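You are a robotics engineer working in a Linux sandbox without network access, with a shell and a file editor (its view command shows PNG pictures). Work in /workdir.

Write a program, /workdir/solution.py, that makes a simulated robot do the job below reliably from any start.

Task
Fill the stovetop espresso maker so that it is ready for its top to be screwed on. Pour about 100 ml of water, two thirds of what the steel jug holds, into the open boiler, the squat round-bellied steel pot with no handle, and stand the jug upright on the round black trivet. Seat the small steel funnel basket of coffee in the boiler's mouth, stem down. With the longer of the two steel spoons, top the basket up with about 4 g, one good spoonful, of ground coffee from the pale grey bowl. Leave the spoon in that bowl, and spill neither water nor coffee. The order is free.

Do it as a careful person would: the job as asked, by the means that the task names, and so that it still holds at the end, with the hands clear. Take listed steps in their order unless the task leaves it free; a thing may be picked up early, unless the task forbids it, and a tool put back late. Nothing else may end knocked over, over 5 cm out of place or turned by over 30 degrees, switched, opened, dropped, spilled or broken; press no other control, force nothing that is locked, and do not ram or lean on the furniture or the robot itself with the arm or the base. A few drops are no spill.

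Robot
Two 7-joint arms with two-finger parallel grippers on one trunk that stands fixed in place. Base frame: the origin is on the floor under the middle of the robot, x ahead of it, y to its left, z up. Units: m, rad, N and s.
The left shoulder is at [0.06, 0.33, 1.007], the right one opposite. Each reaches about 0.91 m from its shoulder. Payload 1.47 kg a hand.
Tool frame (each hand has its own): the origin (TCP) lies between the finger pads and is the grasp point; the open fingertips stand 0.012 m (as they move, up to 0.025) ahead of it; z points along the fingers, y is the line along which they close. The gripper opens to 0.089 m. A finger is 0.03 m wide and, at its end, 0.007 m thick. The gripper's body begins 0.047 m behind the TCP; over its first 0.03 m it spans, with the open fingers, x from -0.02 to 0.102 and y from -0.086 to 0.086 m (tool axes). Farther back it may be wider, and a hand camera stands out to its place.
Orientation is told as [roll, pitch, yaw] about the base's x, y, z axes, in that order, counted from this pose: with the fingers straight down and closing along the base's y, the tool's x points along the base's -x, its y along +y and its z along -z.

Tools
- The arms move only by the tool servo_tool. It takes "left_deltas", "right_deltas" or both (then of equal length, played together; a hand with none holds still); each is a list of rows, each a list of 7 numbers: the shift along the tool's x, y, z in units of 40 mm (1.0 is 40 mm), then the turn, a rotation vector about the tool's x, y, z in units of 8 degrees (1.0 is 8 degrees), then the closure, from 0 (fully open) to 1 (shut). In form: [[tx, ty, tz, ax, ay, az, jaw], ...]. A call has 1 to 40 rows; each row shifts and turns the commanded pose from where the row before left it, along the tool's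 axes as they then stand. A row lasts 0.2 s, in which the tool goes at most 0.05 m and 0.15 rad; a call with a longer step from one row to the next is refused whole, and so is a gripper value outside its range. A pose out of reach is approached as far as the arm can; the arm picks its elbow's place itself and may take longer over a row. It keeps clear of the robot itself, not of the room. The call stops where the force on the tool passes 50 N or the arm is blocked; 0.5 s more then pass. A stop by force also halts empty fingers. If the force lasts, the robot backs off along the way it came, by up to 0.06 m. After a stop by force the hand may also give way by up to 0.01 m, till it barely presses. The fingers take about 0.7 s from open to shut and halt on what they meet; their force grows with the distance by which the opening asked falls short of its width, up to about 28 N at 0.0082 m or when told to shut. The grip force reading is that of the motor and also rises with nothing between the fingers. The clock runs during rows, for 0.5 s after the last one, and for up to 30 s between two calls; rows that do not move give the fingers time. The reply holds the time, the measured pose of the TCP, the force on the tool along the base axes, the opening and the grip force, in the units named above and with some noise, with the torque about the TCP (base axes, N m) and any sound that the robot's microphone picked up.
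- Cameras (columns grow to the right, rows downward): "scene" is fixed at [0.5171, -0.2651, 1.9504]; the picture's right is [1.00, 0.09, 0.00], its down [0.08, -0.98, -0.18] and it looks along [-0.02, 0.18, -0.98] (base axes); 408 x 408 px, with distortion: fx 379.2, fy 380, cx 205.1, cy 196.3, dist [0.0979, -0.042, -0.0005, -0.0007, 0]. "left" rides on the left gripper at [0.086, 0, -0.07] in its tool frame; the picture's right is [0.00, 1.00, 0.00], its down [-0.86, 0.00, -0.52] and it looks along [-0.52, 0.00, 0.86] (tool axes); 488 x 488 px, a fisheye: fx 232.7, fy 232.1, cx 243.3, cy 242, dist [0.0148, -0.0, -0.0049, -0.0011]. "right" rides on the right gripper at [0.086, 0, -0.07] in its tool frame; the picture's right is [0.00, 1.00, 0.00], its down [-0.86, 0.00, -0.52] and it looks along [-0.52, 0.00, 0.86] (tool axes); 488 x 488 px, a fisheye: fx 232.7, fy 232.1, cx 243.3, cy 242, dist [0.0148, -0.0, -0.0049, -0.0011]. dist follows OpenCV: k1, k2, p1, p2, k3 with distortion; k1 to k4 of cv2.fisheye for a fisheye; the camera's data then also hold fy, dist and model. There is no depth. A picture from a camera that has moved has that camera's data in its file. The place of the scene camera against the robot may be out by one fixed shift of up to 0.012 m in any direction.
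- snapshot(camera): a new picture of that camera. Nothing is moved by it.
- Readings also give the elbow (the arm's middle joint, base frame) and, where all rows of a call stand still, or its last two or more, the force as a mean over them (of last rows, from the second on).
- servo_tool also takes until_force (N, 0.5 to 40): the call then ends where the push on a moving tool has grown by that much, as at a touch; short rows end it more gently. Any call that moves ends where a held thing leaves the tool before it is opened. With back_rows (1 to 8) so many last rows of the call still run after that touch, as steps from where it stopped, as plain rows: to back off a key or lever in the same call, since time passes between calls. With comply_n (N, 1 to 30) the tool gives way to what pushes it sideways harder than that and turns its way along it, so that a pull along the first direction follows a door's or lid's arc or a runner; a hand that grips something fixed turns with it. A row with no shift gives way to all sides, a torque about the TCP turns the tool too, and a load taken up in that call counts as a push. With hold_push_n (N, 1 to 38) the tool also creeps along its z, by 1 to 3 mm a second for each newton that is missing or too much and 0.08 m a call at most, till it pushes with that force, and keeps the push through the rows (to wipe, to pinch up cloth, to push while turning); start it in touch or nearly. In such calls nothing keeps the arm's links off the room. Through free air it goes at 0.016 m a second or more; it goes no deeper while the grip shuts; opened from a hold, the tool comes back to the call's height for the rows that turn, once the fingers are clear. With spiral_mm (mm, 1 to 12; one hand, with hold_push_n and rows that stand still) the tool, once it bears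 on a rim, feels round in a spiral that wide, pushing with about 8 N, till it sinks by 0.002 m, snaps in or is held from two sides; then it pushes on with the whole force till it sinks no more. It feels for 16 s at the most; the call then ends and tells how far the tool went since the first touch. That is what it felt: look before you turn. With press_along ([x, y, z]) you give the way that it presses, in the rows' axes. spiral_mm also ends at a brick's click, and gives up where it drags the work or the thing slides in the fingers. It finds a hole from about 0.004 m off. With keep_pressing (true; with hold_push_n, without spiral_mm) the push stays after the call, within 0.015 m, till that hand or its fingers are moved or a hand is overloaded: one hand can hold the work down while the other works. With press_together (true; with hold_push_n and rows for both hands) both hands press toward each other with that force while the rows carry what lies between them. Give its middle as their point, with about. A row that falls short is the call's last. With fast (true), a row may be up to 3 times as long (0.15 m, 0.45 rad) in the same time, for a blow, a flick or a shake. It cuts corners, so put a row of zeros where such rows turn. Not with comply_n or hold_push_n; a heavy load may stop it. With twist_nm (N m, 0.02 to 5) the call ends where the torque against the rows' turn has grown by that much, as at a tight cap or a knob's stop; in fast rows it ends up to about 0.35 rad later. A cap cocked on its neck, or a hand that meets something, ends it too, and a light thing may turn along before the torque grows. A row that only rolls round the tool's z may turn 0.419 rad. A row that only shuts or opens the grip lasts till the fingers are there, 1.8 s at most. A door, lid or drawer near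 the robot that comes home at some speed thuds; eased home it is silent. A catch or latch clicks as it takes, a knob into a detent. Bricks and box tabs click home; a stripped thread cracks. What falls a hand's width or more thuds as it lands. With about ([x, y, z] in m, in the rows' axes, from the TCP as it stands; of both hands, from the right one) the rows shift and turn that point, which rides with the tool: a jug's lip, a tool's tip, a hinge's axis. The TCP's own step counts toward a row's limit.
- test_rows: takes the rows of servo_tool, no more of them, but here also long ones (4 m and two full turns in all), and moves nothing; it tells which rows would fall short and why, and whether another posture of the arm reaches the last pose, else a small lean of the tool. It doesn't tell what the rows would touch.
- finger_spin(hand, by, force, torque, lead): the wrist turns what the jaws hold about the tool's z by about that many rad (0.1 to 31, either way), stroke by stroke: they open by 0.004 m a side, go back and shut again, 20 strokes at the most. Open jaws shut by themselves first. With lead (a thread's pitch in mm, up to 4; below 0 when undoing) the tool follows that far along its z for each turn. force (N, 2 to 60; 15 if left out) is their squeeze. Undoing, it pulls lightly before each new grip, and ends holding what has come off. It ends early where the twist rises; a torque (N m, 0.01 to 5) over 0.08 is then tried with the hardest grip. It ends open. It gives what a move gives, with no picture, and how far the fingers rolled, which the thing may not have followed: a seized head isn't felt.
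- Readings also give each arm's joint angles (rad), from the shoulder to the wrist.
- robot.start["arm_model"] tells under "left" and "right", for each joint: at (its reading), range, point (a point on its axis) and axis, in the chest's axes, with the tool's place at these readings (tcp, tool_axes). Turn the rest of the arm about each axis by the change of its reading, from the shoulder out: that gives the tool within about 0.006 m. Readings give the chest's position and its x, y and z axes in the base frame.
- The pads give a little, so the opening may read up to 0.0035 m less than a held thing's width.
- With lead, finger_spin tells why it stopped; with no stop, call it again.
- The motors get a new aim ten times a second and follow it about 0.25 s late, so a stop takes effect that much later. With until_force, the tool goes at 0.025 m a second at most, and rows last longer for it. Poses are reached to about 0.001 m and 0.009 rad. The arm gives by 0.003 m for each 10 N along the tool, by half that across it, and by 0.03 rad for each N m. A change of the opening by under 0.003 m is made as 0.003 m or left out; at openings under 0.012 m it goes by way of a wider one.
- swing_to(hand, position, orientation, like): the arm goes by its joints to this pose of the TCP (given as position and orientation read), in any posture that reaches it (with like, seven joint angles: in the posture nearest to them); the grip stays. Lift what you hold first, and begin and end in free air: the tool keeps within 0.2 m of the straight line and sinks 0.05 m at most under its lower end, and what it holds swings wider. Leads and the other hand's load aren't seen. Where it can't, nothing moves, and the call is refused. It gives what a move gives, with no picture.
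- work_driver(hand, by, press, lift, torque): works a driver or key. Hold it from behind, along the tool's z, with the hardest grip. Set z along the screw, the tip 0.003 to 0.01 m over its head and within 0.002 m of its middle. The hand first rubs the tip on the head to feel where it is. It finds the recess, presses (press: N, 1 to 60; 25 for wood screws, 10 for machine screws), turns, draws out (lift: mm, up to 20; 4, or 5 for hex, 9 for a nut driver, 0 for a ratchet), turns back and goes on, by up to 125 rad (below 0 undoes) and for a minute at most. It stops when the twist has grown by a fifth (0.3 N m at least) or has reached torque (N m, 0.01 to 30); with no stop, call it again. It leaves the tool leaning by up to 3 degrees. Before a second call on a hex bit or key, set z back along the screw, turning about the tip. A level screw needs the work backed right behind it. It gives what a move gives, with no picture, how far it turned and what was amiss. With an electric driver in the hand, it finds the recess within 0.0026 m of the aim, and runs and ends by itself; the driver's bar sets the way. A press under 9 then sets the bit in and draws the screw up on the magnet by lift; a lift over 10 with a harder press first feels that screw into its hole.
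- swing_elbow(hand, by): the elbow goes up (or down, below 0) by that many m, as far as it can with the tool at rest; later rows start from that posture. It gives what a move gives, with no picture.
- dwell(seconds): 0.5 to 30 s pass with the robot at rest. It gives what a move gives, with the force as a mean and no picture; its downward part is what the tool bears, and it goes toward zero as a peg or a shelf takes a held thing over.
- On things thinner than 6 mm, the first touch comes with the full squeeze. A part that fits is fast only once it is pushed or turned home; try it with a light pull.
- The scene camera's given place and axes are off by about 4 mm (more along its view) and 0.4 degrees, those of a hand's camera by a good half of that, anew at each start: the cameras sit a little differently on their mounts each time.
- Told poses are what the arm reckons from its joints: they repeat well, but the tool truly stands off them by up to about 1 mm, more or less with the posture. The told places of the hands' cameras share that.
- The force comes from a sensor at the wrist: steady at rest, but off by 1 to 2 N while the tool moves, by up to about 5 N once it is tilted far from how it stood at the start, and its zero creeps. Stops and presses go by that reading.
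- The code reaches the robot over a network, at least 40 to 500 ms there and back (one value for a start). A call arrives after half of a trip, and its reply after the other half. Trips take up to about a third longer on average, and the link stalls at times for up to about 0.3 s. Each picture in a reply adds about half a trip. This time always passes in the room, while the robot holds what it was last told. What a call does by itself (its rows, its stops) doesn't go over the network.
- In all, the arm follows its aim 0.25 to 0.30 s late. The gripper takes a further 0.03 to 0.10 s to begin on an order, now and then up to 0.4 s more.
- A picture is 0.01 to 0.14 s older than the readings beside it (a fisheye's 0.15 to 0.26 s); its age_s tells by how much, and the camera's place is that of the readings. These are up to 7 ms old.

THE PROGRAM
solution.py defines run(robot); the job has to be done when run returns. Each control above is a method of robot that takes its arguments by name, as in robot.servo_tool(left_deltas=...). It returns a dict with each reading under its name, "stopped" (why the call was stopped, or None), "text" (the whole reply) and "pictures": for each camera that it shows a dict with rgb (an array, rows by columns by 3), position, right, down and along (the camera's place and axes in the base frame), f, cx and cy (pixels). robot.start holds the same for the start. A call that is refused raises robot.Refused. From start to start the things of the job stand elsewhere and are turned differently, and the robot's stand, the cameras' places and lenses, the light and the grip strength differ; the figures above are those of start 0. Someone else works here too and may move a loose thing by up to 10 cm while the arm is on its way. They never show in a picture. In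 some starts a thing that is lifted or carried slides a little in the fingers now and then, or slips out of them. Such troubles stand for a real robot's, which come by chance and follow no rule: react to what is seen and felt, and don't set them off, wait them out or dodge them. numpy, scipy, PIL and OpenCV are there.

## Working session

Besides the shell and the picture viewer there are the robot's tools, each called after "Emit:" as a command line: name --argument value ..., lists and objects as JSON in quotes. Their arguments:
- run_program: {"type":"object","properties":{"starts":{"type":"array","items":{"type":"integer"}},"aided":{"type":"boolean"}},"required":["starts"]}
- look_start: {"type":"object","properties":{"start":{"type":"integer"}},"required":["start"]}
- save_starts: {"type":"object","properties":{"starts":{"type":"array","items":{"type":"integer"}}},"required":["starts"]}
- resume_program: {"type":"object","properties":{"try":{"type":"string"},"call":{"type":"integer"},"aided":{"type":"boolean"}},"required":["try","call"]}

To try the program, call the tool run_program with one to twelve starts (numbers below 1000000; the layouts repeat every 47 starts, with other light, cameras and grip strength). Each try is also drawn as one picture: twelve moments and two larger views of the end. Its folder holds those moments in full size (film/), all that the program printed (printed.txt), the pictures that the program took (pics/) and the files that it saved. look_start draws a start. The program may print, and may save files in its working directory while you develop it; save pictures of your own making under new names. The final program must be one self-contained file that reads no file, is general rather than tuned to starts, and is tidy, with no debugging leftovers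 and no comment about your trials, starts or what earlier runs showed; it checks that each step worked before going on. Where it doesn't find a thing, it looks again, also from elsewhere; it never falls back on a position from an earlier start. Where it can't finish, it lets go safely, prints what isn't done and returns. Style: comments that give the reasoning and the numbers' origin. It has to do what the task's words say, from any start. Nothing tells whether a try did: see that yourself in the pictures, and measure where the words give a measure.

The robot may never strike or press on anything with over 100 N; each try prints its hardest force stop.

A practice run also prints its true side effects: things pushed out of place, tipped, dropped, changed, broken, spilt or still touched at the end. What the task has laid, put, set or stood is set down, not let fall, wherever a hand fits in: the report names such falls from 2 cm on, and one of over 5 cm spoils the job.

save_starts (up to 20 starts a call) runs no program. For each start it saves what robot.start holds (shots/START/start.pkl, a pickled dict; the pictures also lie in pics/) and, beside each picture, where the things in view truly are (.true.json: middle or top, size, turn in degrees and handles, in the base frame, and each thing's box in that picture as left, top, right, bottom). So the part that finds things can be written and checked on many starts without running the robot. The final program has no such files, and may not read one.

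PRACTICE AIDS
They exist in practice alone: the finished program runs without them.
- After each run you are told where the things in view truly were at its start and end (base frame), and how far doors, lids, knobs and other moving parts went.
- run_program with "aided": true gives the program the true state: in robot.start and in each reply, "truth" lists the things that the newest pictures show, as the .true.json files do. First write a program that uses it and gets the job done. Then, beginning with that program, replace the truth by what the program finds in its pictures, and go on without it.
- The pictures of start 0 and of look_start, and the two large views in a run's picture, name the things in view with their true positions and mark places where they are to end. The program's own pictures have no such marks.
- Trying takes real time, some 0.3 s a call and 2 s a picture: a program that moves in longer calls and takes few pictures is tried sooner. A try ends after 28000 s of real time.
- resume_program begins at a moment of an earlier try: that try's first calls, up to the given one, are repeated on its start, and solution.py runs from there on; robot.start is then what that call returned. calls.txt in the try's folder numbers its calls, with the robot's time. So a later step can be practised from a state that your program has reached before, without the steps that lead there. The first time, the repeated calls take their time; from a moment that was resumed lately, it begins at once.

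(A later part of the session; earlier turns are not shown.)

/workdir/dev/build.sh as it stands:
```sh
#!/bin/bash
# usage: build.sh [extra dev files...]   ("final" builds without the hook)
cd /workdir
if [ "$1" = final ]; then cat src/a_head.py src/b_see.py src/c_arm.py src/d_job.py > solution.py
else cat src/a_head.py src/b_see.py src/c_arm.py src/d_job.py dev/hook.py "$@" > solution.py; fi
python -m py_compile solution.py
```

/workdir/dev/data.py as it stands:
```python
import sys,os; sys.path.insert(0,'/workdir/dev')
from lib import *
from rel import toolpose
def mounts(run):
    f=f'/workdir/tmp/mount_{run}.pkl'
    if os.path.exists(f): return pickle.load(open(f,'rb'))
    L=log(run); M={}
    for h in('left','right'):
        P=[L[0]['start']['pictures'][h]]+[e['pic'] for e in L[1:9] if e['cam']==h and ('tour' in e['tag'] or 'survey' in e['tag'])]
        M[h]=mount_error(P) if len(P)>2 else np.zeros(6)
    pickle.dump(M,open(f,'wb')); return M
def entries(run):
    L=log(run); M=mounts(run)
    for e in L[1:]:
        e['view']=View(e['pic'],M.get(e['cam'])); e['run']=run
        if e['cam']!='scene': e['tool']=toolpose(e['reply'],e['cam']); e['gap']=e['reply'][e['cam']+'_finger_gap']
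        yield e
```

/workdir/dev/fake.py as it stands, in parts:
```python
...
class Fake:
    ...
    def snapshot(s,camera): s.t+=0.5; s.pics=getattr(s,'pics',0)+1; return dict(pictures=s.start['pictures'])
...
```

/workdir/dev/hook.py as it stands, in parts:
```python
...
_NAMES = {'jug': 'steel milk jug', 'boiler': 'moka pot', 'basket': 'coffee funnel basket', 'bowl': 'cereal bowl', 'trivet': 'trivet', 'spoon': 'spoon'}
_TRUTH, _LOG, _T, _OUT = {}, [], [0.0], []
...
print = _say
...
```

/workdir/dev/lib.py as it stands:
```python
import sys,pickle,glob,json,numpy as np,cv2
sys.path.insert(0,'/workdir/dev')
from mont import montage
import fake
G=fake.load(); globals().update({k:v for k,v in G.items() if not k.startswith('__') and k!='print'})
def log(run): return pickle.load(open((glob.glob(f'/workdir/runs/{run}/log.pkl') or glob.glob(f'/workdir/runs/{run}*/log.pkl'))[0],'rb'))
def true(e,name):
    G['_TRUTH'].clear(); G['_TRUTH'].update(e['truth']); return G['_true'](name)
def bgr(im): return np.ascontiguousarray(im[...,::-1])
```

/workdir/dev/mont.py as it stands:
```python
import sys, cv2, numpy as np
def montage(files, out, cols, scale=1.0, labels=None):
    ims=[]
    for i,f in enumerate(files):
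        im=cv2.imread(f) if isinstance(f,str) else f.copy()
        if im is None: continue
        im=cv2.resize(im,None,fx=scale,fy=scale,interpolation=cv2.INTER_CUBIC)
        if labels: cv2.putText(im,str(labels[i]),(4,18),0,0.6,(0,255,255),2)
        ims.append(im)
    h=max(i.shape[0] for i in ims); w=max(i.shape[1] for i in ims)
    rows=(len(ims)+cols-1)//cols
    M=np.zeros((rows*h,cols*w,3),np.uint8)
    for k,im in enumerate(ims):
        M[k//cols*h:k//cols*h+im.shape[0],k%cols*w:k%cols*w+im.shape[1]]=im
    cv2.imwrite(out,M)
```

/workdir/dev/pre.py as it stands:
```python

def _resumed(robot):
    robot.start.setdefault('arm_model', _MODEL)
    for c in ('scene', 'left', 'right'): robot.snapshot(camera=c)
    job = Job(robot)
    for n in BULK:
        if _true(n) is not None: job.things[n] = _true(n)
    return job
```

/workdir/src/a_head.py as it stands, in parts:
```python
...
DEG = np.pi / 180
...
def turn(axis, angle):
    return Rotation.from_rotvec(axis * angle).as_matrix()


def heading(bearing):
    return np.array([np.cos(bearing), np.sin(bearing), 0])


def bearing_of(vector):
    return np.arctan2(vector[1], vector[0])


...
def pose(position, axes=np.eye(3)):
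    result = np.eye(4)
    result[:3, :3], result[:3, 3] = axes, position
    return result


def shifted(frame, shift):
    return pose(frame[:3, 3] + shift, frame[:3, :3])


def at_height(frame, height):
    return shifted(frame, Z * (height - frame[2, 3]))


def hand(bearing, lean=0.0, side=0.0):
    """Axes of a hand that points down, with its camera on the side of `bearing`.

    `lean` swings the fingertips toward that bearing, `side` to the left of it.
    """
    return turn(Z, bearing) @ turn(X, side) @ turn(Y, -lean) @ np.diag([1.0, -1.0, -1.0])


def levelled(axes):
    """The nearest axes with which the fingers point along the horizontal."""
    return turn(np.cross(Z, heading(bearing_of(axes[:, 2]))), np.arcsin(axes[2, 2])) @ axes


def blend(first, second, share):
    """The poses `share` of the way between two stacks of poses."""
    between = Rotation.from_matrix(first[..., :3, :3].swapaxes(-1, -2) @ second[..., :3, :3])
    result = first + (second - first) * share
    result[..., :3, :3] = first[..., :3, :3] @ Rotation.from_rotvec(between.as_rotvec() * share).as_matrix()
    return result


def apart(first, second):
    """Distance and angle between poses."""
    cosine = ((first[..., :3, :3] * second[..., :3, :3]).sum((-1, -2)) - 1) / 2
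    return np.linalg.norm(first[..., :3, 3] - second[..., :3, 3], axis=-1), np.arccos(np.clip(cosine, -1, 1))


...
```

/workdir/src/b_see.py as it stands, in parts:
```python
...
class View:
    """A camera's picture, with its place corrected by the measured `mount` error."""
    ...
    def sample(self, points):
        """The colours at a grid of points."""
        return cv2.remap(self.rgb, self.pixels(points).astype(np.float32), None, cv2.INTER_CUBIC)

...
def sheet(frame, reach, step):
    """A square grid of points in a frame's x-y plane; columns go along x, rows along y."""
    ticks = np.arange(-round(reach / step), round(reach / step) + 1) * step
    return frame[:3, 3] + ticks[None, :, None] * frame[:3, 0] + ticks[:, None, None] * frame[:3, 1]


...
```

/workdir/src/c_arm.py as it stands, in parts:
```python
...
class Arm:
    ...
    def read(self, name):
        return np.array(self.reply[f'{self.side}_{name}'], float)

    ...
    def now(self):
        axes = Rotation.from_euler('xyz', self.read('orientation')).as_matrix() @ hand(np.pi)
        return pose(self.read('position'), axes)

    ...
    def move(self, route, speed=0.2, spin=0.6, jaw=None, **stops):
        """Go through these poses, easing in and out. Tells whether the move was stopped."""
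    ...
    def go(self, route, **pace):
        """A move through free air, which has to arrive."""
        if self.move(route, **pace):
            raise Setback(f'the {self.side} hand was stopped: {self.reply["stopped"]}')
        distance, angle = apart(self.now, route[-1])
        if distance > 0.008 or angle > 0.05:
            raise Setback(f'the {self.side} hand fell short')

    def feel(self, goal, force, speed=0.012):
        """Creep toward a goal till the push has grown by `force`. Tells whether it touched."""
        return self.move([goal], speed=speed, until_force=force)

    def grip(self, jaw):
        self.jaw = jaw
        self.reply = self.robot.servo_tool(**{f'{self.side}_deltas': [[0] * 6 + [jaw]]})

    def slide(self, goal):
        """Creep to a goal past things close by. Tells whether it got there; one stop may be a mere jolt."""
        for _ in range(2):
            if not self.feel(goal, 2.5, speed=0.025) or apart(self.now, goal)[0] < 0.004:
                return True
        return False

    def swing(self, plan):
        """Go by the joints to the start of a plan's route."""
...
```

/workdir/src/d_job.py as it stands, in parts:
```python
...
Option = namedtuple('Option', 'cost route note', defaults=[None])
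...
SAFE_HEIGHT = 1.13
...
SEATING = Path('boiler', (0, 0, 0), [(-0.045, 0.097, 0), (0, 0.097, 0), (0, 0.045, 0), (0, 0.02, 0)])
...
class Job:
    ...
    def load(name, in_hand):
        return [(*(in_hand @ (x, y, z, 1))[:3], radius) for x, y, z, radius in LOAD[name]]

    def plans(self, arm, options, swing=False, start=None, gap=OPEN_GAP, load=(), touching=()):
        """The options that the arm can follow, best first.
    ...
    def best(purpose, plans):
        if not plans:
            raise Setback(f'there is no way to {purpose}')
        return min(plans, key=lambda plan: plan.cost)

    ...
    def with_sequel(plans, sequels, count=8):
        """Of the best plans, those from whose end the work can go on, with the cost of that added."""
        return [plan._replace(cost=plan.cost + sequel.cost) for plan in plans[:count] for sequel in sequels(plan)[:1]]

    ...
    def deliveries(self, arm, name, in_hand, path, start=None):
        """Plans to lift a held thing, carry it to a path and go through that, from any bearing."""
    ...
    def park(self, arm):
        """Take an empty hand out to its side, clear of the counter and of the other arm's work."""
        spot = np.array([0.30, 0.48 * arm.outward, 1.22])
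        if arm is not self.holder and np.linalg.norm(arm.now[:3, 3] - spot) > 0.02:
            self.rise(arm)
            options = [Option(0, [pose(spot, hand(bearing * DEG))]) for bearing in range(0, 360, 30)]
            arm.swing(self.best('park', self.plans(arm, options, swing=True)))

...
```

```bash
cd /workdir && python - <<'E'
import json
for t in json.load(open('/workdir/shots/0/pics/000_scene.true.json'))['things']: print(t['name'],t.get('size'))
E
cat > dev/r10.py <<'E'
_LOUD=True
def _run(robot):
    job=_resumed(robot); arm=job.left; job.park(job.right); job.park(job.left)
    def rel(tag=''):
        robot.snapshot(camera='left'); t=_TRUTH[_NAMES['basket']]
        print(tag,_T[0], arm.now[:3,3].round(3), 'rel', (np.linalg.solve(arm.now,[*t['centre'],1])[:3]*1000).round(0), 'z',t['centre'][2],'tilt', t['tilt'], 'gap', arm.gap, arm.read('finger_force'))
    b=job.things['basket']; lean=78*DEG; opts=[]
    for a in range(0,360,15):
        ax=hand(a*DEG,lean); d=0.0035+0.016/np.tan(lean)
        g=pose(b[:3,3]-d*Z-0.015*ax[:,0]-0.008*ax[:,2],ax); before=shifted(g,-0.06*ax[:,2])
        opts.append(Option(0,[at_height(before,SAFE_HEIGHT),before,g],a))
    pl=job.plans(arm,opts,swing=True,touching=['basket']); print([(p.note,round(float(p.cost),2)) for p in pl[:12]])
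    def ih(g): return np.linalg.solve(g,pose(b[:3,3],turn(Z,bearing_of(g[:,2]))))
    pl=job.with_sequel(pl,lambda p: job.deliveries(arm,'basket',ih(p.route[-1]),SEATING._replace(steps=[(-0.045,0.097,0),(0,0.097,0),(0,0.04,0)]),p.angles[-1]))
    plan=job.best('x',pl); arm.swing(plan); arm.go([plan.route[1]],speed=0.1); rel('before')
    print(arm.slide(plan.route[2])); rel('around')
    for jaw in (0.2,0.26,0.3,0.34,0.38,1): arm.grip(jaw)
    rel('shut'); job.holder=arm; job.held='basket'; job.in_hand=ih(arm.now); del job.things['basket']
    P=SEATING._replace(steps=[(-0.045,0.097,0),(0,0.097,0),(0,0.05,0),(0,0.03,0)])
    plan=job.best('y',job.deliveries(arm,'basket',job.in_hand,P))
    for st in plan.route[:-1]:
        a=arm.now; n=int(apart(a,st)[0]/0.04)+1
        for i in range(n): arm.move([blend(a,st,(i+1)/n)],speed=0.1); rel()
    print(arm.feel(plan.route[-1],2)); rel('touch')
    arm.grip(0.28); rel('loose'); arm.grip(0.15); rel('open')
    arm.go([shifted(arm.now,0.02*Z-0.05*arm.now[:3,2])],speed=0.05); rel('end')
E
dev/build.sh dev/model.py dev/pre.py dev/r10.py
```

```text
steel milk jug [0.125, 0.086, 0.11]
espresso maker boiler [0.104, 0.102, 0.068]
trivet [0.122, 0.122]
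coffee funnel basket [0.068, 0.068, 0.063]
moka pot [0.071, 0.071]
spoon [0.189, 0.039, 0.018]
cereal bowl [0.13, 0.128, 0.06]
oven temperature dial None
```

Emit:
resume_program --try "036_start0" --call 123 --aided true

```text
start 0: the program ran to its end; ended at 263 s after 54 calls; force stops 0; side effects: none; picture: runs/040_start0/film.png
truly, at the start (base frame, m): steel milk jug middle [0.426, -0.146, 0.965], turned -81.0 degrees; espresso maker boiler middle [0.597, 0.173, 0.945], turned -92.0 degrees; trivet top [0.647, -0.35, 0.928], turned -114.0 degrees; coffee funnel basket middle [0.461, 0.003, 0.941], turned -103.0 degrees; moka pot top [0.598, 0.173, 0.915], turned -92.0 degrees; spoon middle [0.853, -0.054, 0.921], turned -31.0 degrees; cereal bowl middle [0.792, 0.152, 0.942], turned 68.0 degrees; oven temperature dial middle [0.375, 0.03, 0.802], turned to 0.0 degrees (shut 0.0, open 260.0)
truly, at the end (base frame, m): steel milk jug middle [0.635, -0.342, 0.983], turned 150.0 degrees; espresso maker boiler middle [0.597, 0.173, 0.945], turned -92.0 degrees; trivet top [0.647, -0.35, 0.928], turned -114.0 degrees; coffee funnel basket middle [0.598, 0.167, 0.965], turned -89.0 degrees; spoon middle [0.853, -0.054, 0.921], turned -31.0 degrees; cereal bowl middle [0.792, 0.152, 0.942], turned 68.0 degrees; oven temperature dial middle [0.375, 0.03, 0.802], turned to 0.0 degrees (shut 0.0, open 260.0); espresso maker lid middle [0.96, 0.122, 1.029], turned to -0.0 degrees (shut 0.0, open 108.0); espresso maker top middle [0.96, 0.121, 0.972], turned -90.0 degrees
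truly, parts that move: oven temperature dial turns from 0 (shut) to 260 (open) degrees: 0 at the start, 0 to 0 on the way, 0 at the end; oven mode dial turns from 0 (shut) to 270 (open) degrees: 0 at the start, 0 to 0 on the way, 0 at the end; espresso maker lid turns from 0 (shut) to 108 (open) degrees: -0 at the start, -0 to -0 on the way, -0 at the end; cloth cupboard drawer slides from 0 (shut) to 475 (open) mm: 0 at the start, 0 to 0 on the way, 0 at the end
[(30, 0.81), (45, 0.81), (60, 0.82), (15, 0.82), (45, 0.84), (60, 0.85), (30, 0.87), (15, 0.87), (60, 0.87), (45, 0.88), (30, 0.88), (45, 0.89)]
before 220.4 [ 0.401 -0.032  0.964] rel [-8. -0. 73.] z 0.941 tilt 0 gap 0.0887 0.1
True
around 224.0 [ 0.452 -0.002  0.952] rel [-9.  0. 13.] z 0.941 tilt 0 gap 0.0887 0.1
shut 232.4 [ 0.452 -0.002  0.953] rel [-10.  -0.  13.] z 0.941 tilt 0 gap 0.0596 27.3
 234.0 [ 0.452 -0.002  0.987] rel [-10.   0.  13.] z 0.975 tilt 0 gap 0.0596 27.1
 235.5 [ 0.451 -0.003  1.023] rel [-9.  0. 13.] z 1.011 tilt 0 gap 0.0596 27.2
 237.1 [ 0.451 -0.003  1.058] rel [-9.  1. 14.] z 1.046 tilt 0 gap 0.0596 27.0
 238.7 [0.465 0.013 1.058] rel [-9.  1. 14.] z 1.046 tilt 0 gap 0.0596 27.6
 240.3 [0.478 0.031 1.057] rel [-9.  0. 13.] z 1.045 tilt 0 gap 0.0596 27.0
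 241.9 [0.49  0.048 1.058] rel [-9.  1. 13.] z 1.046 tilt 0 gap 0.0596 27.1
 243.4 [0.505 0.065 1.057] rel [-9.  0. 14.] z 1.045 tilt 0 gap 0.0596 27.0
 245.0 [0.518 0.082 1.058] rel [-9. -0. 14.] z 1.046 tilt 0 gap 0.0596 27.6
 246.6 [0.532 0.099 1.057] rel [-10.   1.  13.] z 1.045 tilt 0 gap 0.0596 27.7
 248.1 [0.546 0.116 1.057] rel [-9.  0. 13.] z 1.045 tilt 0 gap 0.0596 27.3
 249.7 [0.558 0.133 1.057] rel [-14.   0.  10.] z 1.041 tilt 12 gap 0.0596 27.2
 251.2 [0.574 0.149 1.058] rel [-14.   0.  11.] z 1.042 tilt 12 gap 0.0596 27.2
 252.8 [0.59  0.166 1.058] rel [-15.   0.  11.] z 1.041 tilt 12 gap 0.0596 27.0
 254.4 [0.59  0.166 1.033] rel [-14.   0.  11.] z 1.017 tilt 12 gap 0.0596 27.0
 255.9 [0.59  0.166 1.011] rel [-15.   0.  11.] z 0.994 tilt 12 gap 0.0596 27.0
True
touch 258.5 [0.59  0.165 0.997] rel [-15.  -0.  10.] z 0.981 tilt 12 gap 0.0596 26.9
loose 259.6 [0.59  0.165 0.997] rel [-18.   4.  11.] z 0.977 tilt 14 gap 0.0648 1.1
open 260.8 [0.59  0.165 0.997] rel [-30.   4.  13.] z 0.965 tilt 20 gap 0.0756 0.0
end 263.2 [0.555 0.13  1.028] rel [-50.   5.  68.] z 0.965 tilt 20 gap 0.0756 0.1
```

```bash
cd /workdir && grep -c . runs/040_start0/calls.txt; sed -n '150,172p' runs/040_start0/calls.txt | tr '\n' ';'; python - <<'E'
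import sys; sys.path.insert(0,'/workdir/dev')
from lib import *
L=log('040_start0'); E=[e for e in L[1:] if e['cam']=='left']
print([(i,e['n']) for i,e in enumerate(E)])
ims=[cv2.resize(E[i]['pic']['rgb'],(400,400),interpolation=cv2.INTER_AREA) for i in (1,14,-1)]
cv2.imwrite('/workdir/tmp/a.png',bgr(np.hstack(ims)))
E
```

```text
177
150 241.9 s servo_tool;151 241.9 s snapshot;152 243.4 s servo_tool;153 243.5 s snapshot;154 245.0 s servo_tool;155 245.1 s snapshot;156 246.6 s servo_tool;157 246.6 s snapshot;158 248.1 s servo_tool;159 248.2 s snapshot;160 249.7 s servo_tool;161 249.8 s snapshot;162 251.2 s servo_tool;163 251.3 s snapshot;164 252.8 s servo_tool;165 252.9 s snapshot;166 254.4 s servo_tool;167 254.4 s snapshot;168 255.9 s servo_tool;169 256.0 s snapshot;170 258.5 s servo_tool;171 258.6 s snapshot;172 259.6 s servo_tool;[(0, 2), (1, 7), (2, 9), (3, 16), (4, 18), (5, 20), (6, 22), (7, 24), (8, 26), (9, 28), (10, 30), (11, 32), (12, 34), (13, 36), (14, 38), (15, 40), (16, 42), (17, 44), (18, 46), (19, 48), (20, 50), (21, 52), (22, 54)]
```

View /workdir/tmp/a.png

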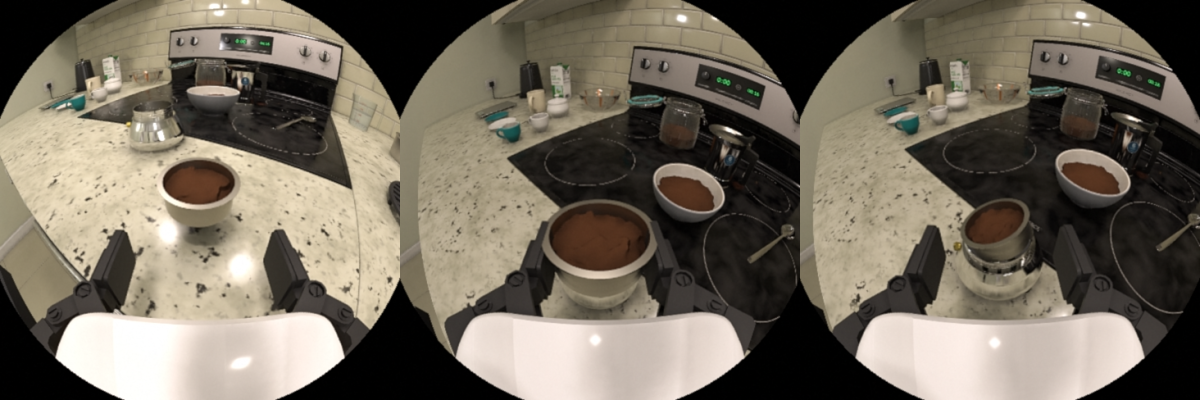

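```bash
cd /workdir && cat > dev/r10.py <<'E'
_LOUD=True
def _run(robot):
    job=_resumed(robot); arm=job.left; arm.jaw=1.0
    def rel(tag=''):
        robot.snapshot(camera='left'); t=_TRUTH[_NAMES['basket']]
        print(tag,_T[0], arm.now[:3,3].round(3), 'rel', (np.linalg.solve(arm.now,[*t['centre'],1])[:3]*1000).round(0), t['centre'],'tilt', t['tilt'], 'gap', arm.gap, arm.read('finger_force'))
        return np.array(t['centre'])
    arm.go([pose(arm.now[:3,3],levelled(arm.now[:3,:3]))],speed=0.05,spin=0.2); c=rel('level')
    arm.go([shifted(arm.now,np.array([0.5975,0.173,0.995])-c+(0.001,0.001,0))],speed=0.05); c=rel('centred')
    print(arm.feel(shifted(arm.now,-0.03*Z),2)); rel('touch')
    arm.grip(0.0); rel('open')
    arm.go([shifted(arm.now,0.02*Z-0.05*arm.now[:3,2])],speed=0.05); rel('end')
E
dev/build.sh dev/model.py dev/pre.py dev/r10.py
```

```text
(no output)
```

Emit:
resume_program --try "040_start0" --call 165 --aided true

```text
start 0: the program ran to its end; ended at 264 s after 13 calls; force stops 0; side effects: none; picture: runs/041_start0/film.png
truly, at the start (base frame, m): steel milk jug middle [0.426, -0.146, 0.965], turned -81.0 degrees; espresso maker boiler middle [0.597, 0.173, 0.945], turned -92.0 degrees; trivet top [0.647, -0.35, 0.928], turned -114.0 degrees; coffee funnel basket middle [0.461, 0.003, 0.941], turned -103.0 degrees; moka pot top [0.598, 0.173, 0.915], turned -92.0 degrees; spoon middle [0.853, -0.054, 0.921], turned -31.0 degrees; cereal bowl middle [0.792, 0.152, 0.942], turned 68.0 degrees; oven temperature dial middle [0.375, 0.03, 0.802], turned to 0.0 degrees (shut 0.0, open 260.0)
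truly, at the end (base frame, m): steel milk jug middle [0.635, -0.342, 0.983], turned 150.0 degrees; espresso maker boiler middle [0.597, 0.173, 0.944], turned -92.0 degrees; trivet top [0.647, -0.35, 0.928], turned -114.0 degrees; coffee funnel basket middle [0.59, 0.177, 0.967], turned -89.0 degrees; spoon middle [0.853, -0.054, 0.921], turned -31.0 degrees; cereal bowl middle [0.792, 0.152, 0.942], turned 68.0 degrees; oven temperature dial middle [0.375, 0.03, 0.802], turned to 0.0 degrees (shut 0.0, open 260.0); espresso maker lid middle [0.96, 0.122, 1.029], turned to -0.0 degrees (shut 0.0, open 108.0); espresso maker top middle [0.96, 0.121, 0.972], turned -90.0 degrees
truly, parts that move: oven temperature dial turns from 0 (shut) to 260 (open) degrees: 0 at the start, 0 to 0 on the way, 0 at the end; cloth cupboard drawer slides from 0 (shut) to 475 (open) mm: 0 at the start, 0 to 0 on the way, 0 at the end; espresso maker lid turns from 0 (shut) to 108 (open) degrees: -0 at the start, -0 to -0 on the way, -0 at the end
level 255.5 [0.59  0.165 1.057] rel [-14.   1.  10.] [0.598, 0.172, 1.043] tilt 0 gap 0.0596 26.9
centred 257.7 [0.59  0.168 1.009] rel [-15.   0.  10.] [0.597, 0.175, 0.994] tilt 0 gap 0.0596 26.8
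True
touch 260.5 [0.59  0.168 0.994] rel [-15.   0.  11.] [0.598, 0.175, 0.979] tilt 0 gap 0.0596 26.6
open 261.8 [0.59  0.168 0.994] rel [-27.  -7.   6.] [0.59, 0.177, 0.967] tilt 26 gap 0.0887 0.1
end 264.1 [0.555 0.132 1.014] rel [-47.  -6.  56.] [0.59, 0.177, 0.967] tilt 26 gap 0.0887 0.0
```

```bash
cd /workdir && cat > tmp/t4.py <<'E'
import sys; sys.path.insert(0,'/workdir/dev')
from lib import *
L=log('040_start0'); E=[e for e in L[1:] if e['cam']=='left']
M=pickle.load(open('/workdir/tmp/mount_036_start0.pkl','rb')) if 0 else None
from data import mounts
M=mounts('036_start0'); print(M)
ims=[]
for e,c in ((E[1],(0.461,0.003,0.94)),(E[-1],(0.598,0.170,0.975))):
    v=View(e['pic'],M['left']); d=np.array(c)-v.position; b=bearing_of(d)
    fr=pose(c,np.column_stack([heading(b-np.pi/2),-Z,heading(b)]))
    im=v.sample(sheet(fr,0.06,0.0003)).copy()
    for k in range(-50,51,10):
        p=int(200+k/0.3); cv2.line(im,(0,p),(12,p),(255,255,0),1); cv2.line(im,(p,0),(p,12),(255,255,0),1)
    ims.append(im); print(np.degrees(np.arcsin(d[2]/np.linalg.norm(d))))
cv2.imwrite('/workdir/tmp/a.png',bgr(np.hstack(ims)))
E
python tmp/t4.py; cat > dev/r10.py <<'E'
_LOUD=True
def _run(robot):
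    job=_resumed(robot); arm=job.left; arm.jaw=1.0
    def rel(tag=''):
        robot.snapshot(camera='left'); t=_TRUTH[_NAMES['basket']]
        print(tag,_T[0], arm.now[:3,3].round(4), t['centre'],'tilt', t['tilt'], 'gap', arm.gap)
        return np.array(t['centre'])
    arm.go([pose(arm.now[:3,3],levelled(arm.now[:3,:3]))],speed=0.05,spin=0.2); c=rel('level')
    arm.go([shifted(arm.now,np.array([0.5973,0.173,0.990])-c)],speed=0.05); c=rel('centred')
    print(arm.feel(shifted(arm.now,-0.03*Z),2)); rel('touch')
    arm.go([shifted(arm.now,0.001*Z)])
    for g in (0.063,0.0662,0.0694,0.074):
        arm.grip(1-g/0.0899); rel('open')
    arm.go([shifted(arm.now,0.02*Z-0.05*arm.now[:3,2])],speed=0.05); rel('end')
E
dev/build.sh dev/model.py dev/pre.py dev/r10.py
```

```text
{'left': array([ 0.0011,  0.001 , -0.0052,  0.0013, -0.0015, -0.0021]), 'right': array([ 0.0007,  0.0035, -0.0024, -0.0022, -0.0053, -0.0018])}
-44.95135939792838
-53.288431776942375
```

Emit:
resume_program --try "040_start0" --call 165 --aided true

```text
start 0: the program ran to its end; ended at 269 s after 20 calls; force stops 0; side effects: none; picture: runs/042_start0/film.png
truly, at the start (base frame, m): steel milk jug middle [0.426, -0.146, 0.965], turned -81.0 degrees; espresso maker boiler middle [0.597, 0.173, 0.945], turned -92.0 degrees; trivet top [0.647, -0.35, 0.928], turned -114.0 degrees; coffee funnel basket middle [0.461, 0.003, 0.941], turned -103.0 degrees; moka pot top [0.598, 0.173, 0.915], turned -92.0 degrees; spoon middle [0.853, -0.054, 0.921], turned -31.0 degrees; cereal bowl middle [0.792, 0.152, 0.942], turned 68.0 degrees; oven temperature dial middle [0.375, 0.03, 0.802], turned to 0.0 degrees (shut 0.0, open 260.0)
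truly, at the end (base frame, m): steel milk jug middle [0.635, -0.342, 0.983], turned 150.0 degrees; espresso maker boiler middle [0.595, 0.175, 0.944], turned -92.0 degrees; trivet top [0.647, -0.35, 0.928], turned -114.0 degrees; coffee funnel basket middle [0.59, 0.176, 0.965], turned -91.0 degrees; spoon middle [0.853, -0.054, 0.921], turned -31.0 degrees; cereal bowl middle [0.792, 0.152, 0.942], turned 68.0 degrees; oven temperature dial middle [0.375, 0.03, 0.802], turned to 0.0 degrees (shut 0.0, open 260.0); espresso maker lid middle [0.96, 0.122, 1.029], turned to -0.0 degrees (shut 0.0, open 108.0); espresso maker top middle [0.96, 0.121, 0.972], turned -90.0 degrees
truly, parts that move: oven temperature dial turns from 0 (shut) to 260 (open) degrees: 0 at the start, 0 to 0 on the way, 0 at the end; espresso maker lid turns from 0 (shut) to 108 (open) degrees: -0 at the start, -0 to -0 on the way, -0 at the end
level 255.5 [0.59   0.1651 1.0573] [0.598, 0.172, 1.043] tilt 0 gap 0.0596
centred 257.9 [0.5901 0.166  1.0041] [0.597, 0.173, 0.99] tilt 0 gap 0.0596
True
touch 260.2 [0.5903 0.1657 0.9936] [0.597, 0.173, 0.979] tilt 0 gap 0.0596
open 262.6 [0.5902 0.166  0.9943] [0.594, 0.175, 0.976] tilt 7 gap 0.0644
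open 264.1 [0.5893 0.1657 0.9945] [0.59, 0.175, 0.965] tilt 20 gap 0.0664
open 265.6 [0.5892 0.1665 0.9946] [0.59, 0.176, 0.965] tilt 20 gap 0.0691
open 266.8 [0.5892 0.1665 0.9945] [0.59, 0.176, 0.965] tilt 20 gap 0.0733
end 269.1 [0.5542 0.1307 1.0144] [0.59, 0.176, 0.965] tilt 20 gap 0.0733
```

View /workdir/tmp/a.png

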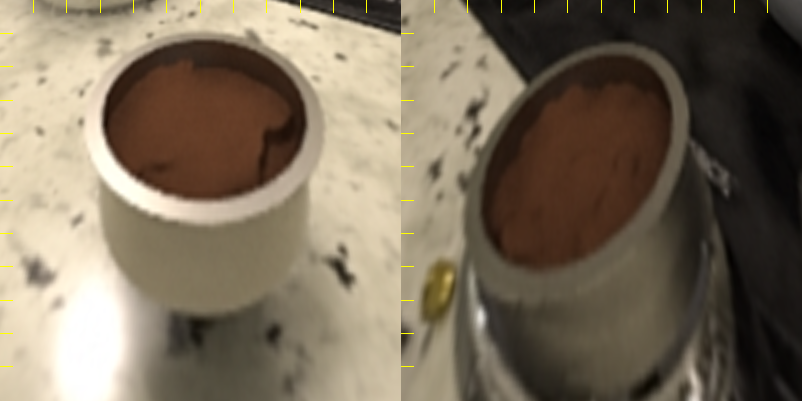

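```bash
cd /workdir; wc -l src/*; cat src/a_head.py src/b_see.py
```

```text
  110 src/a_head.py
  248 src/b_see.py
  152 src/c_arm.py
  760 src/d_job.py
 1270 total
"""Fill a stovetop espresso maker: water, funnel basket, one spoonful of coffee.

The hand cameras find every thing by its known outline. Each move is chosen from
several candidates, tried first on a model of the arm. Units: m, rad, N, s.
"""
from collections import namedtuple

import cv2
import numpy as np
from scipy.ndimage import map_coordinates
from scipy.optimize import least_squares
from scipy.spatial.transform import Rotation

DEG = np.pi / 180
X, Y, Z = np.eye(3)

# Heights above the floor and sizes of the things, measured on this kitchen.
COUNTER = 0.910
HOB = 0.912
# A thing's frame lies in the middle of its rim. The jug's x points to its handle; the
# spoon's rim is the edge of its head, and its x points to the tip.
RIM = {'bowl': 0.972, 'basket': 0.972, 'trivet': 0.928, 'jug': 1.020, 'boiler': 0.979, 'spoon': 0.926}
HEADED = ('jug', 'spoon')   # the others are round
JUG_HEIGHT = RIM['jug'] - COUNTER
SEATED_RIM = 0.981          # of the basket, when its flange lies on the boiler

# Each thing as upright cylinders to keep clear of: offset along its x, radius, top over its rim.
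BULK = {
    'jug': [(0, 0.046, 0), (0.062, 0.022, -0.01)],
    'boiler': [(0, 0.036, 0.002), (0, 0.052, -0.024)],
    'basket': [(0, 0.035, 0)],
    'bowl': [(0, 0.066, 0)],
    'trivet': [(0, 0.096, 0)],
    'spoon': [(offset, 0.025, 0.004) for offset in (0, -0.045, -0.09, -0.135)],
}


class Setback(Exception):
    """A step did not go as it should; it may be tried again."""


# ---------------------------------------------------------------- poses (4 x 4)

def turn(axis, angle):
    return Rotation.from_rotvec(axis * angle).as_matrix()


def heading(bearing):
    return np.array([np.cos(bearing), np.sin(bearing), 0])


def bearing_of(vector):
    return np.arctan2(vector[1], vector[0])


def wrap(angle):
    return (angle + np.pi) % (2 * np.pi) - np.pi


def pose(position, axes=np.eye(3)):
    result = np.eye(4)
    result[:3, :3], result[:3, 3] = axes, position
    return result


def shifted(frame, shift):
    return pose(frame[:3, 3] + shift, frame[:3, :3])


def at_height(frame, height):
    return shifted(frame, Z * (height - frame[2, 3]))


def hand(bearing, lean=0.0, side=0.0):
    """Axes of a hand that points down, with its camera on the side of `bearing`.

    `lean` swings the fingertips toward that bearing, `side` to the left of it.
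    """
    return turn(Z, bearing) @ turn(X, side) @ turn(Y, -lean) @ np.diag([1.0, -1.0, -1.0])


def levelled(axes):
    """The nearest axes with which the fingers point along the horizontal."""
    return turn(np.cross(Z, heading(bearing_of(axes[:, 2]))), np.arcsin(axes[2, 2])) @ axes


def blend(first, second, share):
    """The poses `share` of the way between two stacks of poses."""
    between = Rotation.from_matrix(first[..., :3, :3].swapaxes(-1, -2) @ second[..., :3, :3])
    result = first + (second - first) * share
    result[..., :3, :3] = first[..., :3, :3] @ Rotation.from_rotvec(between.as_rotvec() * share).as_matrix()
    return result


def apart(first, second):
    """Distance and angle between poses."""
    cosine = ((first[..., :3, :3] * second[..., :3, :3]).sum((-1, -2)) - 1) / 2
    return np.linalg.norm(first[..., :3, 3] - second[..., :3, 3], axis=-1), np.arccos(np.clip(cosine, -1, 1))


def ways(start, end):
    """Two routes from pose to pose, turning about the vertical either way round.

    The last joint cannot make a full turn, so often only one of them works.
    """
    angle = wrap(bearing_of(end[:3, 1]) - bearing_of(start[:3, 1]))
    untwisted = pose(end[:3, 3], turn(Z, -angle) @ end[:3, :3])
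    steps = [(share, blend(start, untwisted, share)) for share in (0.25, 0.5, 0.75, 1.0)]
    return [[pose(step[:3, 3], turn(Z, whole * share) @ step[:3, :3]) for share, step in steps]
            for whole in (angle, angle - np.copysign(2 * np.pi, angle))]


# ---------------------------------------------------------------- seeing

def ring(radius):
    return radius * np.array([heading(angle) for angle in np.linspace(0, 2 * np.pi, 49)])


def mirrored(line):
    return [line, line * (1, -1, 1)]


def dense(line, count):
    """A line through these points (x, y, z in mm), evenly divided."""
    line = np.array(line) / 1000
    length = np.r_[0, np.cumsum(np.linalg.norm(np.diff(line, axis=0), axis=1))]
    return np.stack([np.interp(np.linspace(0, length[-1], count), length, axis) for axis in line.T], 1)


def teardrop():
    """The jug's rim: a circle drawn out into the spout, opposite the handle."""
    angles = np.linspace(-180, 180, 61)
    radii = 0.0341 + 0.0085 * np.exp(-(angles / 19) ** 2)
    return -radii[:, None] * np.array([heading(angle * DEG) for angle in angles])


# Edges that show from any side, in each thing's own frame: first those in the plane of its rim, then the rest.
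OUTLINE = {
    'jug': ([teardrop()],
            mirrored(dense([(x, 7.7, z) for x, z in ((41, -15), (52, -12.6), (63.5, -15), (73, -22.5), (78, -33), (79, -45))], 11))),
    'boiler': ([ring(0.0333)], []),
    'basket': ([ring(0.0291)], []),
    'bowl': ([ring(0.064)], []),
    'trivet': ([ring(0.090)], []),
    'spoon': (mirrored(dense([(29, 0, 0), (29, 6, 0), (25, 10, 0), (18, 14.5, 0), (8, 18.5, 0), (-2, 19.7, 0), (-10, 18.5, 0),
                              (-20, 14, 0), (-25, 10, 0), (-31, 3.5, 0)], 21)),
              mirrored(dense([(-34, 3, 3), (-42, 3, 4), (-65, 3.6, 0.5), (-95, 5, -5), (-135, 6.2, -11.5), (-157, 6, -12.5)], 19))),
}
# The agreement that counts as a find. Speckles and other things' edges reach about 0.3.
SURE = 0.36


def edge_field(rgb, blur):
    """For each pixel, how clearly an edge runs through it and which way: cosine and sine of twice its angle.

    Polished steel may be lighter or darker than what lies behind it, so the sense of an edge is
    left out, and its strength is taken against its surroundings.
    """
    image = cv2.GaussianBlur(rgb.astype(np.float32), (0, 0), 0.6 * blur)
    across, down = cv2.Scharr(image, -1, 1, 0) / 32, cv2.Scharr(image, -1, 0, 1) / 32
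    parts = np.stack([down ** 2 - across ** 2, -2 * across * down, across ** 2 + down ** 2], -1).mean(2)
    parts = cv2.GaussianBlur(parts, (0, 0), 0.8 * blur)
    # A slope of one grey level per blur is grain.
    floor = cv2.GaussianBlur(parts[..., 2], (0, 0), 3 * blur) + blur ** -2
    return parts[..., :2] / (parts[..., 2] + floor)[..., None]


class View:
    """A camera's picture, with its place corrected by the measured `mount` error."""

    def __init__(self, picture, mount=None):
        mount = np.zeros(6) if mount is None else mount
        self.picture = picture
        self.rgb = np.ascontiguousarray(picture['rgb'])
        axes = Rotation.from_matrix([picture['right'], picture['down'], picture['along']]).as_matrix()
        self.position = np.array(picture['position']) + mount[:3] @ axes
        self.axes = Rotation.from_rotvec(mount[3:]).as_matrix() @ axes
        self.focal = np.array([picture['f'], picture['fy']])
        self.centre = np.array([picture['cx'], picture['cy']])
        self.fisheye = len(picture['dist']) == 4
        self.lens = np.r_[np.array(picture['dist'])[3::-1] if self.fisheye else picture['dist'][1::-1], 1]
        self.fields = {}

    def pixels(self, points):
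        """Where points appear in the picture."""
        seen = (points - self.position) @ self.axes.T
        across = np.hypot(seen[..., 0], seen[..., 1]) + 1e-9
        out = np.arctan2(across, seen[..., 2]) if self.fisheye else across / seen[..., 2]
        return seen[..., :2] * (out * np.polyval(self.lens, out ** 2) / across)[..., None] * self.focal + self.centre

    def shows(self, pixels):
        """Whether pixels lie in the picture and, for a hand's camera, in its round image and above the palm."""
        inside = (np.minimum(pixels, len(self.rgb) - 1 - pixels) > 2).all(-1)
        if self.fisheye:
            off = (pixels - self.centre) / self.focal
            inside &= (np.hypot(off[..., 0], off[..., 1]) < 1.12) & (off[..., 1] < 0.6)
        return inside

    def sample(self, points):
        """The colours at a grid of points."""
        return cv2.remap(self.rgb, self.pixels(points).astype(np.float32), None, cv2.INTER_CUBIC)

    def fineness(self, point):
        """Pixels to the metre at a point."""
        return self.focal[0] / np.linalg.norm(point - self.position, axis=-1)

    def support(self, frames, lines, blur):
        """For each pose of an outline: how far the edges agree with it, and how much of it is in view."""
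        level = max(0, round(2 * np.log2(blur * self.fineness(frames[0, :3, 3]))))
        if level not in self.fields:
            self.fields[level] = edge_field(self.rgb, 2 ** (level / 2))
        drawn = [self.pixels(line @ frames[:, :3, :3].swapaxes(1, 2) + frames[:, None, :3, 3]) for line in lines]
        middles = np.concatenate([line[:, 1:] + line[:, :-1] for line in drawn], 1) / 2
        steps = np.concatenate([np.diff(line, axis=1) for line in drawn], 1) @ (1, 1j)
        field = map_coordinates(self.fields[level] @ (1, -1j), (middles[..., 1], middles[..., 0]), order=1)
        shown = self.shows(middles)
        return ((field * steps ** 2).real / np.abs(steps) ** 2 * shown).mean(1), shown.mean(1)

    def colours(self, frame, radius):
        """The colours on a circle in a frame's x-y plane, as far as it is in view."""
        points = ring(radius) @ frame[:3, :3].T + frame[:3, 3]
        return self.sample(points[None])[0, self.shows(self.pixels(points))].astype(float)


def sheet(frame, reach, step):
    """A square grid of points in a frame's x-y plane; columns go along x, rows along y."""
    ticks = np.arange(-round(reach / step), round(reach / step) + 1) * step
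    return frame[:3, 3] + ticks[None, :, None] * frame[:3, 0] + ticks[:, None, None] * frame[:3, 1]


def is_coffee(colours):
    """Ground coffee is the only thing here with half as much red again as green, in any light."""
    return (colours[..., 0] > 1.3 * colours[..., 1] + 3) & (colours[..., 0] > 1.6 * colours[..., 2])


def agreement(views, name, frames, blur):
    """How well each pose of a thing fits the views: 0 for chance, about 0.5 for a clear outline."""
    total = weight = 0
    for view in views:
        support, shown = view.support(frames, sum(OUTLINE[name], []), blur)
        worth = view.fineness(frames[0, :3, 3])
        total, weight = total + worth * support, weight + worth * shown
    # An outline that is mostly out of view proves little.
    return total / np.maximum(weight, 0.6 * max(view.fineness(frames[0, :3, 3]) for view in views))


def fit(views, name, guess, spread, pivot=None, count=400):
    """The pose near a guess that fits the views best, and its agreement.

    `spread` tells how far the thing may have shifted along and turned about the axes of `pivot`.
    A cloud of poses is drawn, and drawn again round its best, on ever sharper edges.
    """
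    pivot = guess if pivot is None else pivot
    spread, chance = np.array(spread), np.random.default_rng(0)
    best = np.zeros((1, 6))
    for share, blur in ((1, 3), (0.4, 2), (0.2, 1.4), (0.12, 1), (0.08, 1), (0.05, 1), (0.03, 1), (0.015, 1)):
        tries = np.vstack([best, best[chance.integers(len(best), size=count)] + share * chance.normal(size=(count, 6))])
        motions = np.tile(np.eye(4), (len(tries), 1, 1))
        motions[:, :3, 3] = tries[:, :3] * spread[:3]
        motions[:, :3, :3] = Rotation.from_rotvec(tries[:, 3:] * spread[3:]).as_matrix()
        frames = pivot @ motions @ np.linalg.solve(pivot, guess)
        scores = agreement(views, name, frames, blur / 1000)
        # Where the edges leave a choice, the smaller change is the likelier.
        order = np.argsort(0.003 * (tries ** 2 * (spread > 0)).sum(1) - scores)
        best = tries[order[:12]]
    return frames[order[0]], scores[order[0]]


def candidates(views, name, middle, reach):
    """The places within reach of `middle`, at its height, whose edges look most like a thing's rim."""
    step = 0.0015
    points = sheet(pose(middle), reach + 0.05, step)
    total, weight = 0, 0
    for view in views:
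        # Near views from above count most.
        worth = view.shows(view.pixels(points)) * (view.fineness(points) / view.focal[0]) ** 3 * (view.position[2] - middle[2]) ** 2
        total, weight = total + worth * (edge_field(view.sample(points), 1.2) @ (1, 1j)), weight + worth
    field = total / (weight + 1e-6)
    scores = np.zeros(field.shape)
    for bearing in range(0, 360, 10) if name in HEADED else [0]:
        stamp = np.zeros((131, 131), complex)
        for line in OUTLINE[name][0]:
            line = dense(line * 1000, 200) @ turn(Z, bearing * DEG).T @ (1, 1j, 0) / step
            cells = np.round(line[1:] + 65 + 65j)
            np.add.at(stamp, (cells.imag.astype(int), cells.real.astype(int)), (np.diff(line) / np.abs(np.diff(line))) ** 2)
        scores = np.maximum(scores, sum(cv2.filter2D(part(field), -1, part(stamp), borderType=cv2.BORDER_CONSTANT) for part in (np.real, np.imag)))
    peaks = (scores == cv2.dilate(scores, np.ones((9, 9)))) & (np.abs(points - middle).max(-1) <= reach)
    return points[peaks][np.argsort(-scores[peaks])]


def has_its_colours(views, name, frame):
    """Tells apart rings of like size: the basket from the boiler, the trivet from the rings on the hob."""
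    def colours(radius):
        return np.vstack([view.colours(frame, radius) for view in views] + [np.zeros((1, 3))])

    if name == 'trivet':
        return np.percentile(colours(0.105), 70) > 1.5 * np.percentile(colours(0.086), 40) + 20
    if name == 'bowl':
        return is_coffee(colours(0.035)).mean() > 0.3
    return name == 'spoon' or (is_coffee(colours(0.014)).mean() > 0.4) == (name == 'basket')


def locate(views, name, guess, reach, free):
    """A thing's pose, at the height of a guess and within reach of it, on a place that is `free`; or None."""
    found = [(None, SURE)]
    spread = (0.002, 0.002, 0, 0, 0, 3 * DEG * (name in HEADED))
    places = [place for place in candidates(views, name, guess[:3, 3], reach) if free(place)]
    for frame in [guess] + [pose(place) for place in places[:5]]:
        place = frame[:3, 3]
        seeing = sorted((view for view in views if view.shows(view.pixels(place))), key=lambda view: -view.fineness(place))[:4]
        if not seeing or not has_its_colours(seeing, name, frame):
            continue
        if name in HEADED and frame is not guess:
            for blur in (0.003, 0.0014):
                frames = np.array([pose(frame[:3, 3], turn(Z, bearing * DEG)) for bearing in range(0, 360, 4)])
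                frame = fit(seeing, name, frames[agreement(seeing, name, frames, blur).argmax()], spread, count=50)[0]
        fitted, score = fit(seeing, name, frame, spread, count=100)
        # A thing is seldom moved, so a fit where it last stood needs less proof.
        found.append((fitted, score + 0.08 * (frame is guess)))
    locate.scores = sorted((round(float(pair[1]), 2) for pair in found[1:]), reverse=True)
    return max(found, key=lambda pair: pair[1])[0]


def mount_error(pictures):
    """How a hand camera really sits: the shift and turn that make its views of the counter agree."""
    views = [View(picture) for picture in pictures]
    step, reach = 0.001, 0.25
    marks = []
    for view in views:
        centre = np.r_[view.position[:2], COUNTER]
        flat = cv2.cvtColor(view.sample(sheet(pose(centre), reach, step)), cv2.COLOR_RGB2GRAY)
        spots, looks = cv2.SIFT_create(1500, contrastThreshold=0.02).detectAndCompute(flat, None)
        # OpenCV's SIFT reports its spots a quarter of a pixel too far along both axes.
        points = np.array([centre + np.r_[(np.array(spot.pt) - 0.25) * step - reach, 0] for spot in spots])
        marks.append((points, looks / np.linalg.norm(looks, axis=1, keepdims=True)))
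    pairs = []
    for i, (points, looks) in enumerate(marks):
        for j, (others, other_looks) in enumerate(marks[:i]):
            likeness = looks @ other_looks.T * (np.linalg.norm(points[:, None] - others, axis=2) < 0.02)
            best = likeness.argmax(1)
            sure = (likeness.max(1) > 0.94) & (likeness.argmax(0)[best] == np.arange(len(best)))
            pairs.append([(k, (spots - views[k].position) @ views[k].axes.T)
                          for k, spots in ((i, points[sure]), (j, others[best[sure]]))])

    def misses(mount):
        def landing(index, rays):
            view = View(pictures[index], mount)
            rays = rays @ view.axes
            return view.position[:2] + rays[:, :2] * (COUNTER - view.position[2]) / rays[:, 2:]
        return np.concatenate([(landing(*first) - landing(*second)).ravel() for first, second in pairs])

    def costs(mount):
        # Misses count less beyond 0.5 mm (speckles off the counter's plane, wrong pairs);
        # the error itself is expected to be some 2 mm and 4 mrad.
        miss = misses(mount) / 0.0005
        return np.r_[miss / (1 + miss ** 2) ** 0.25, mount[:3] / 0.002, mount[3:] / 0.004]

    return least_squares(costs, np.zeros(6), x_scale=1e-3).x
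```

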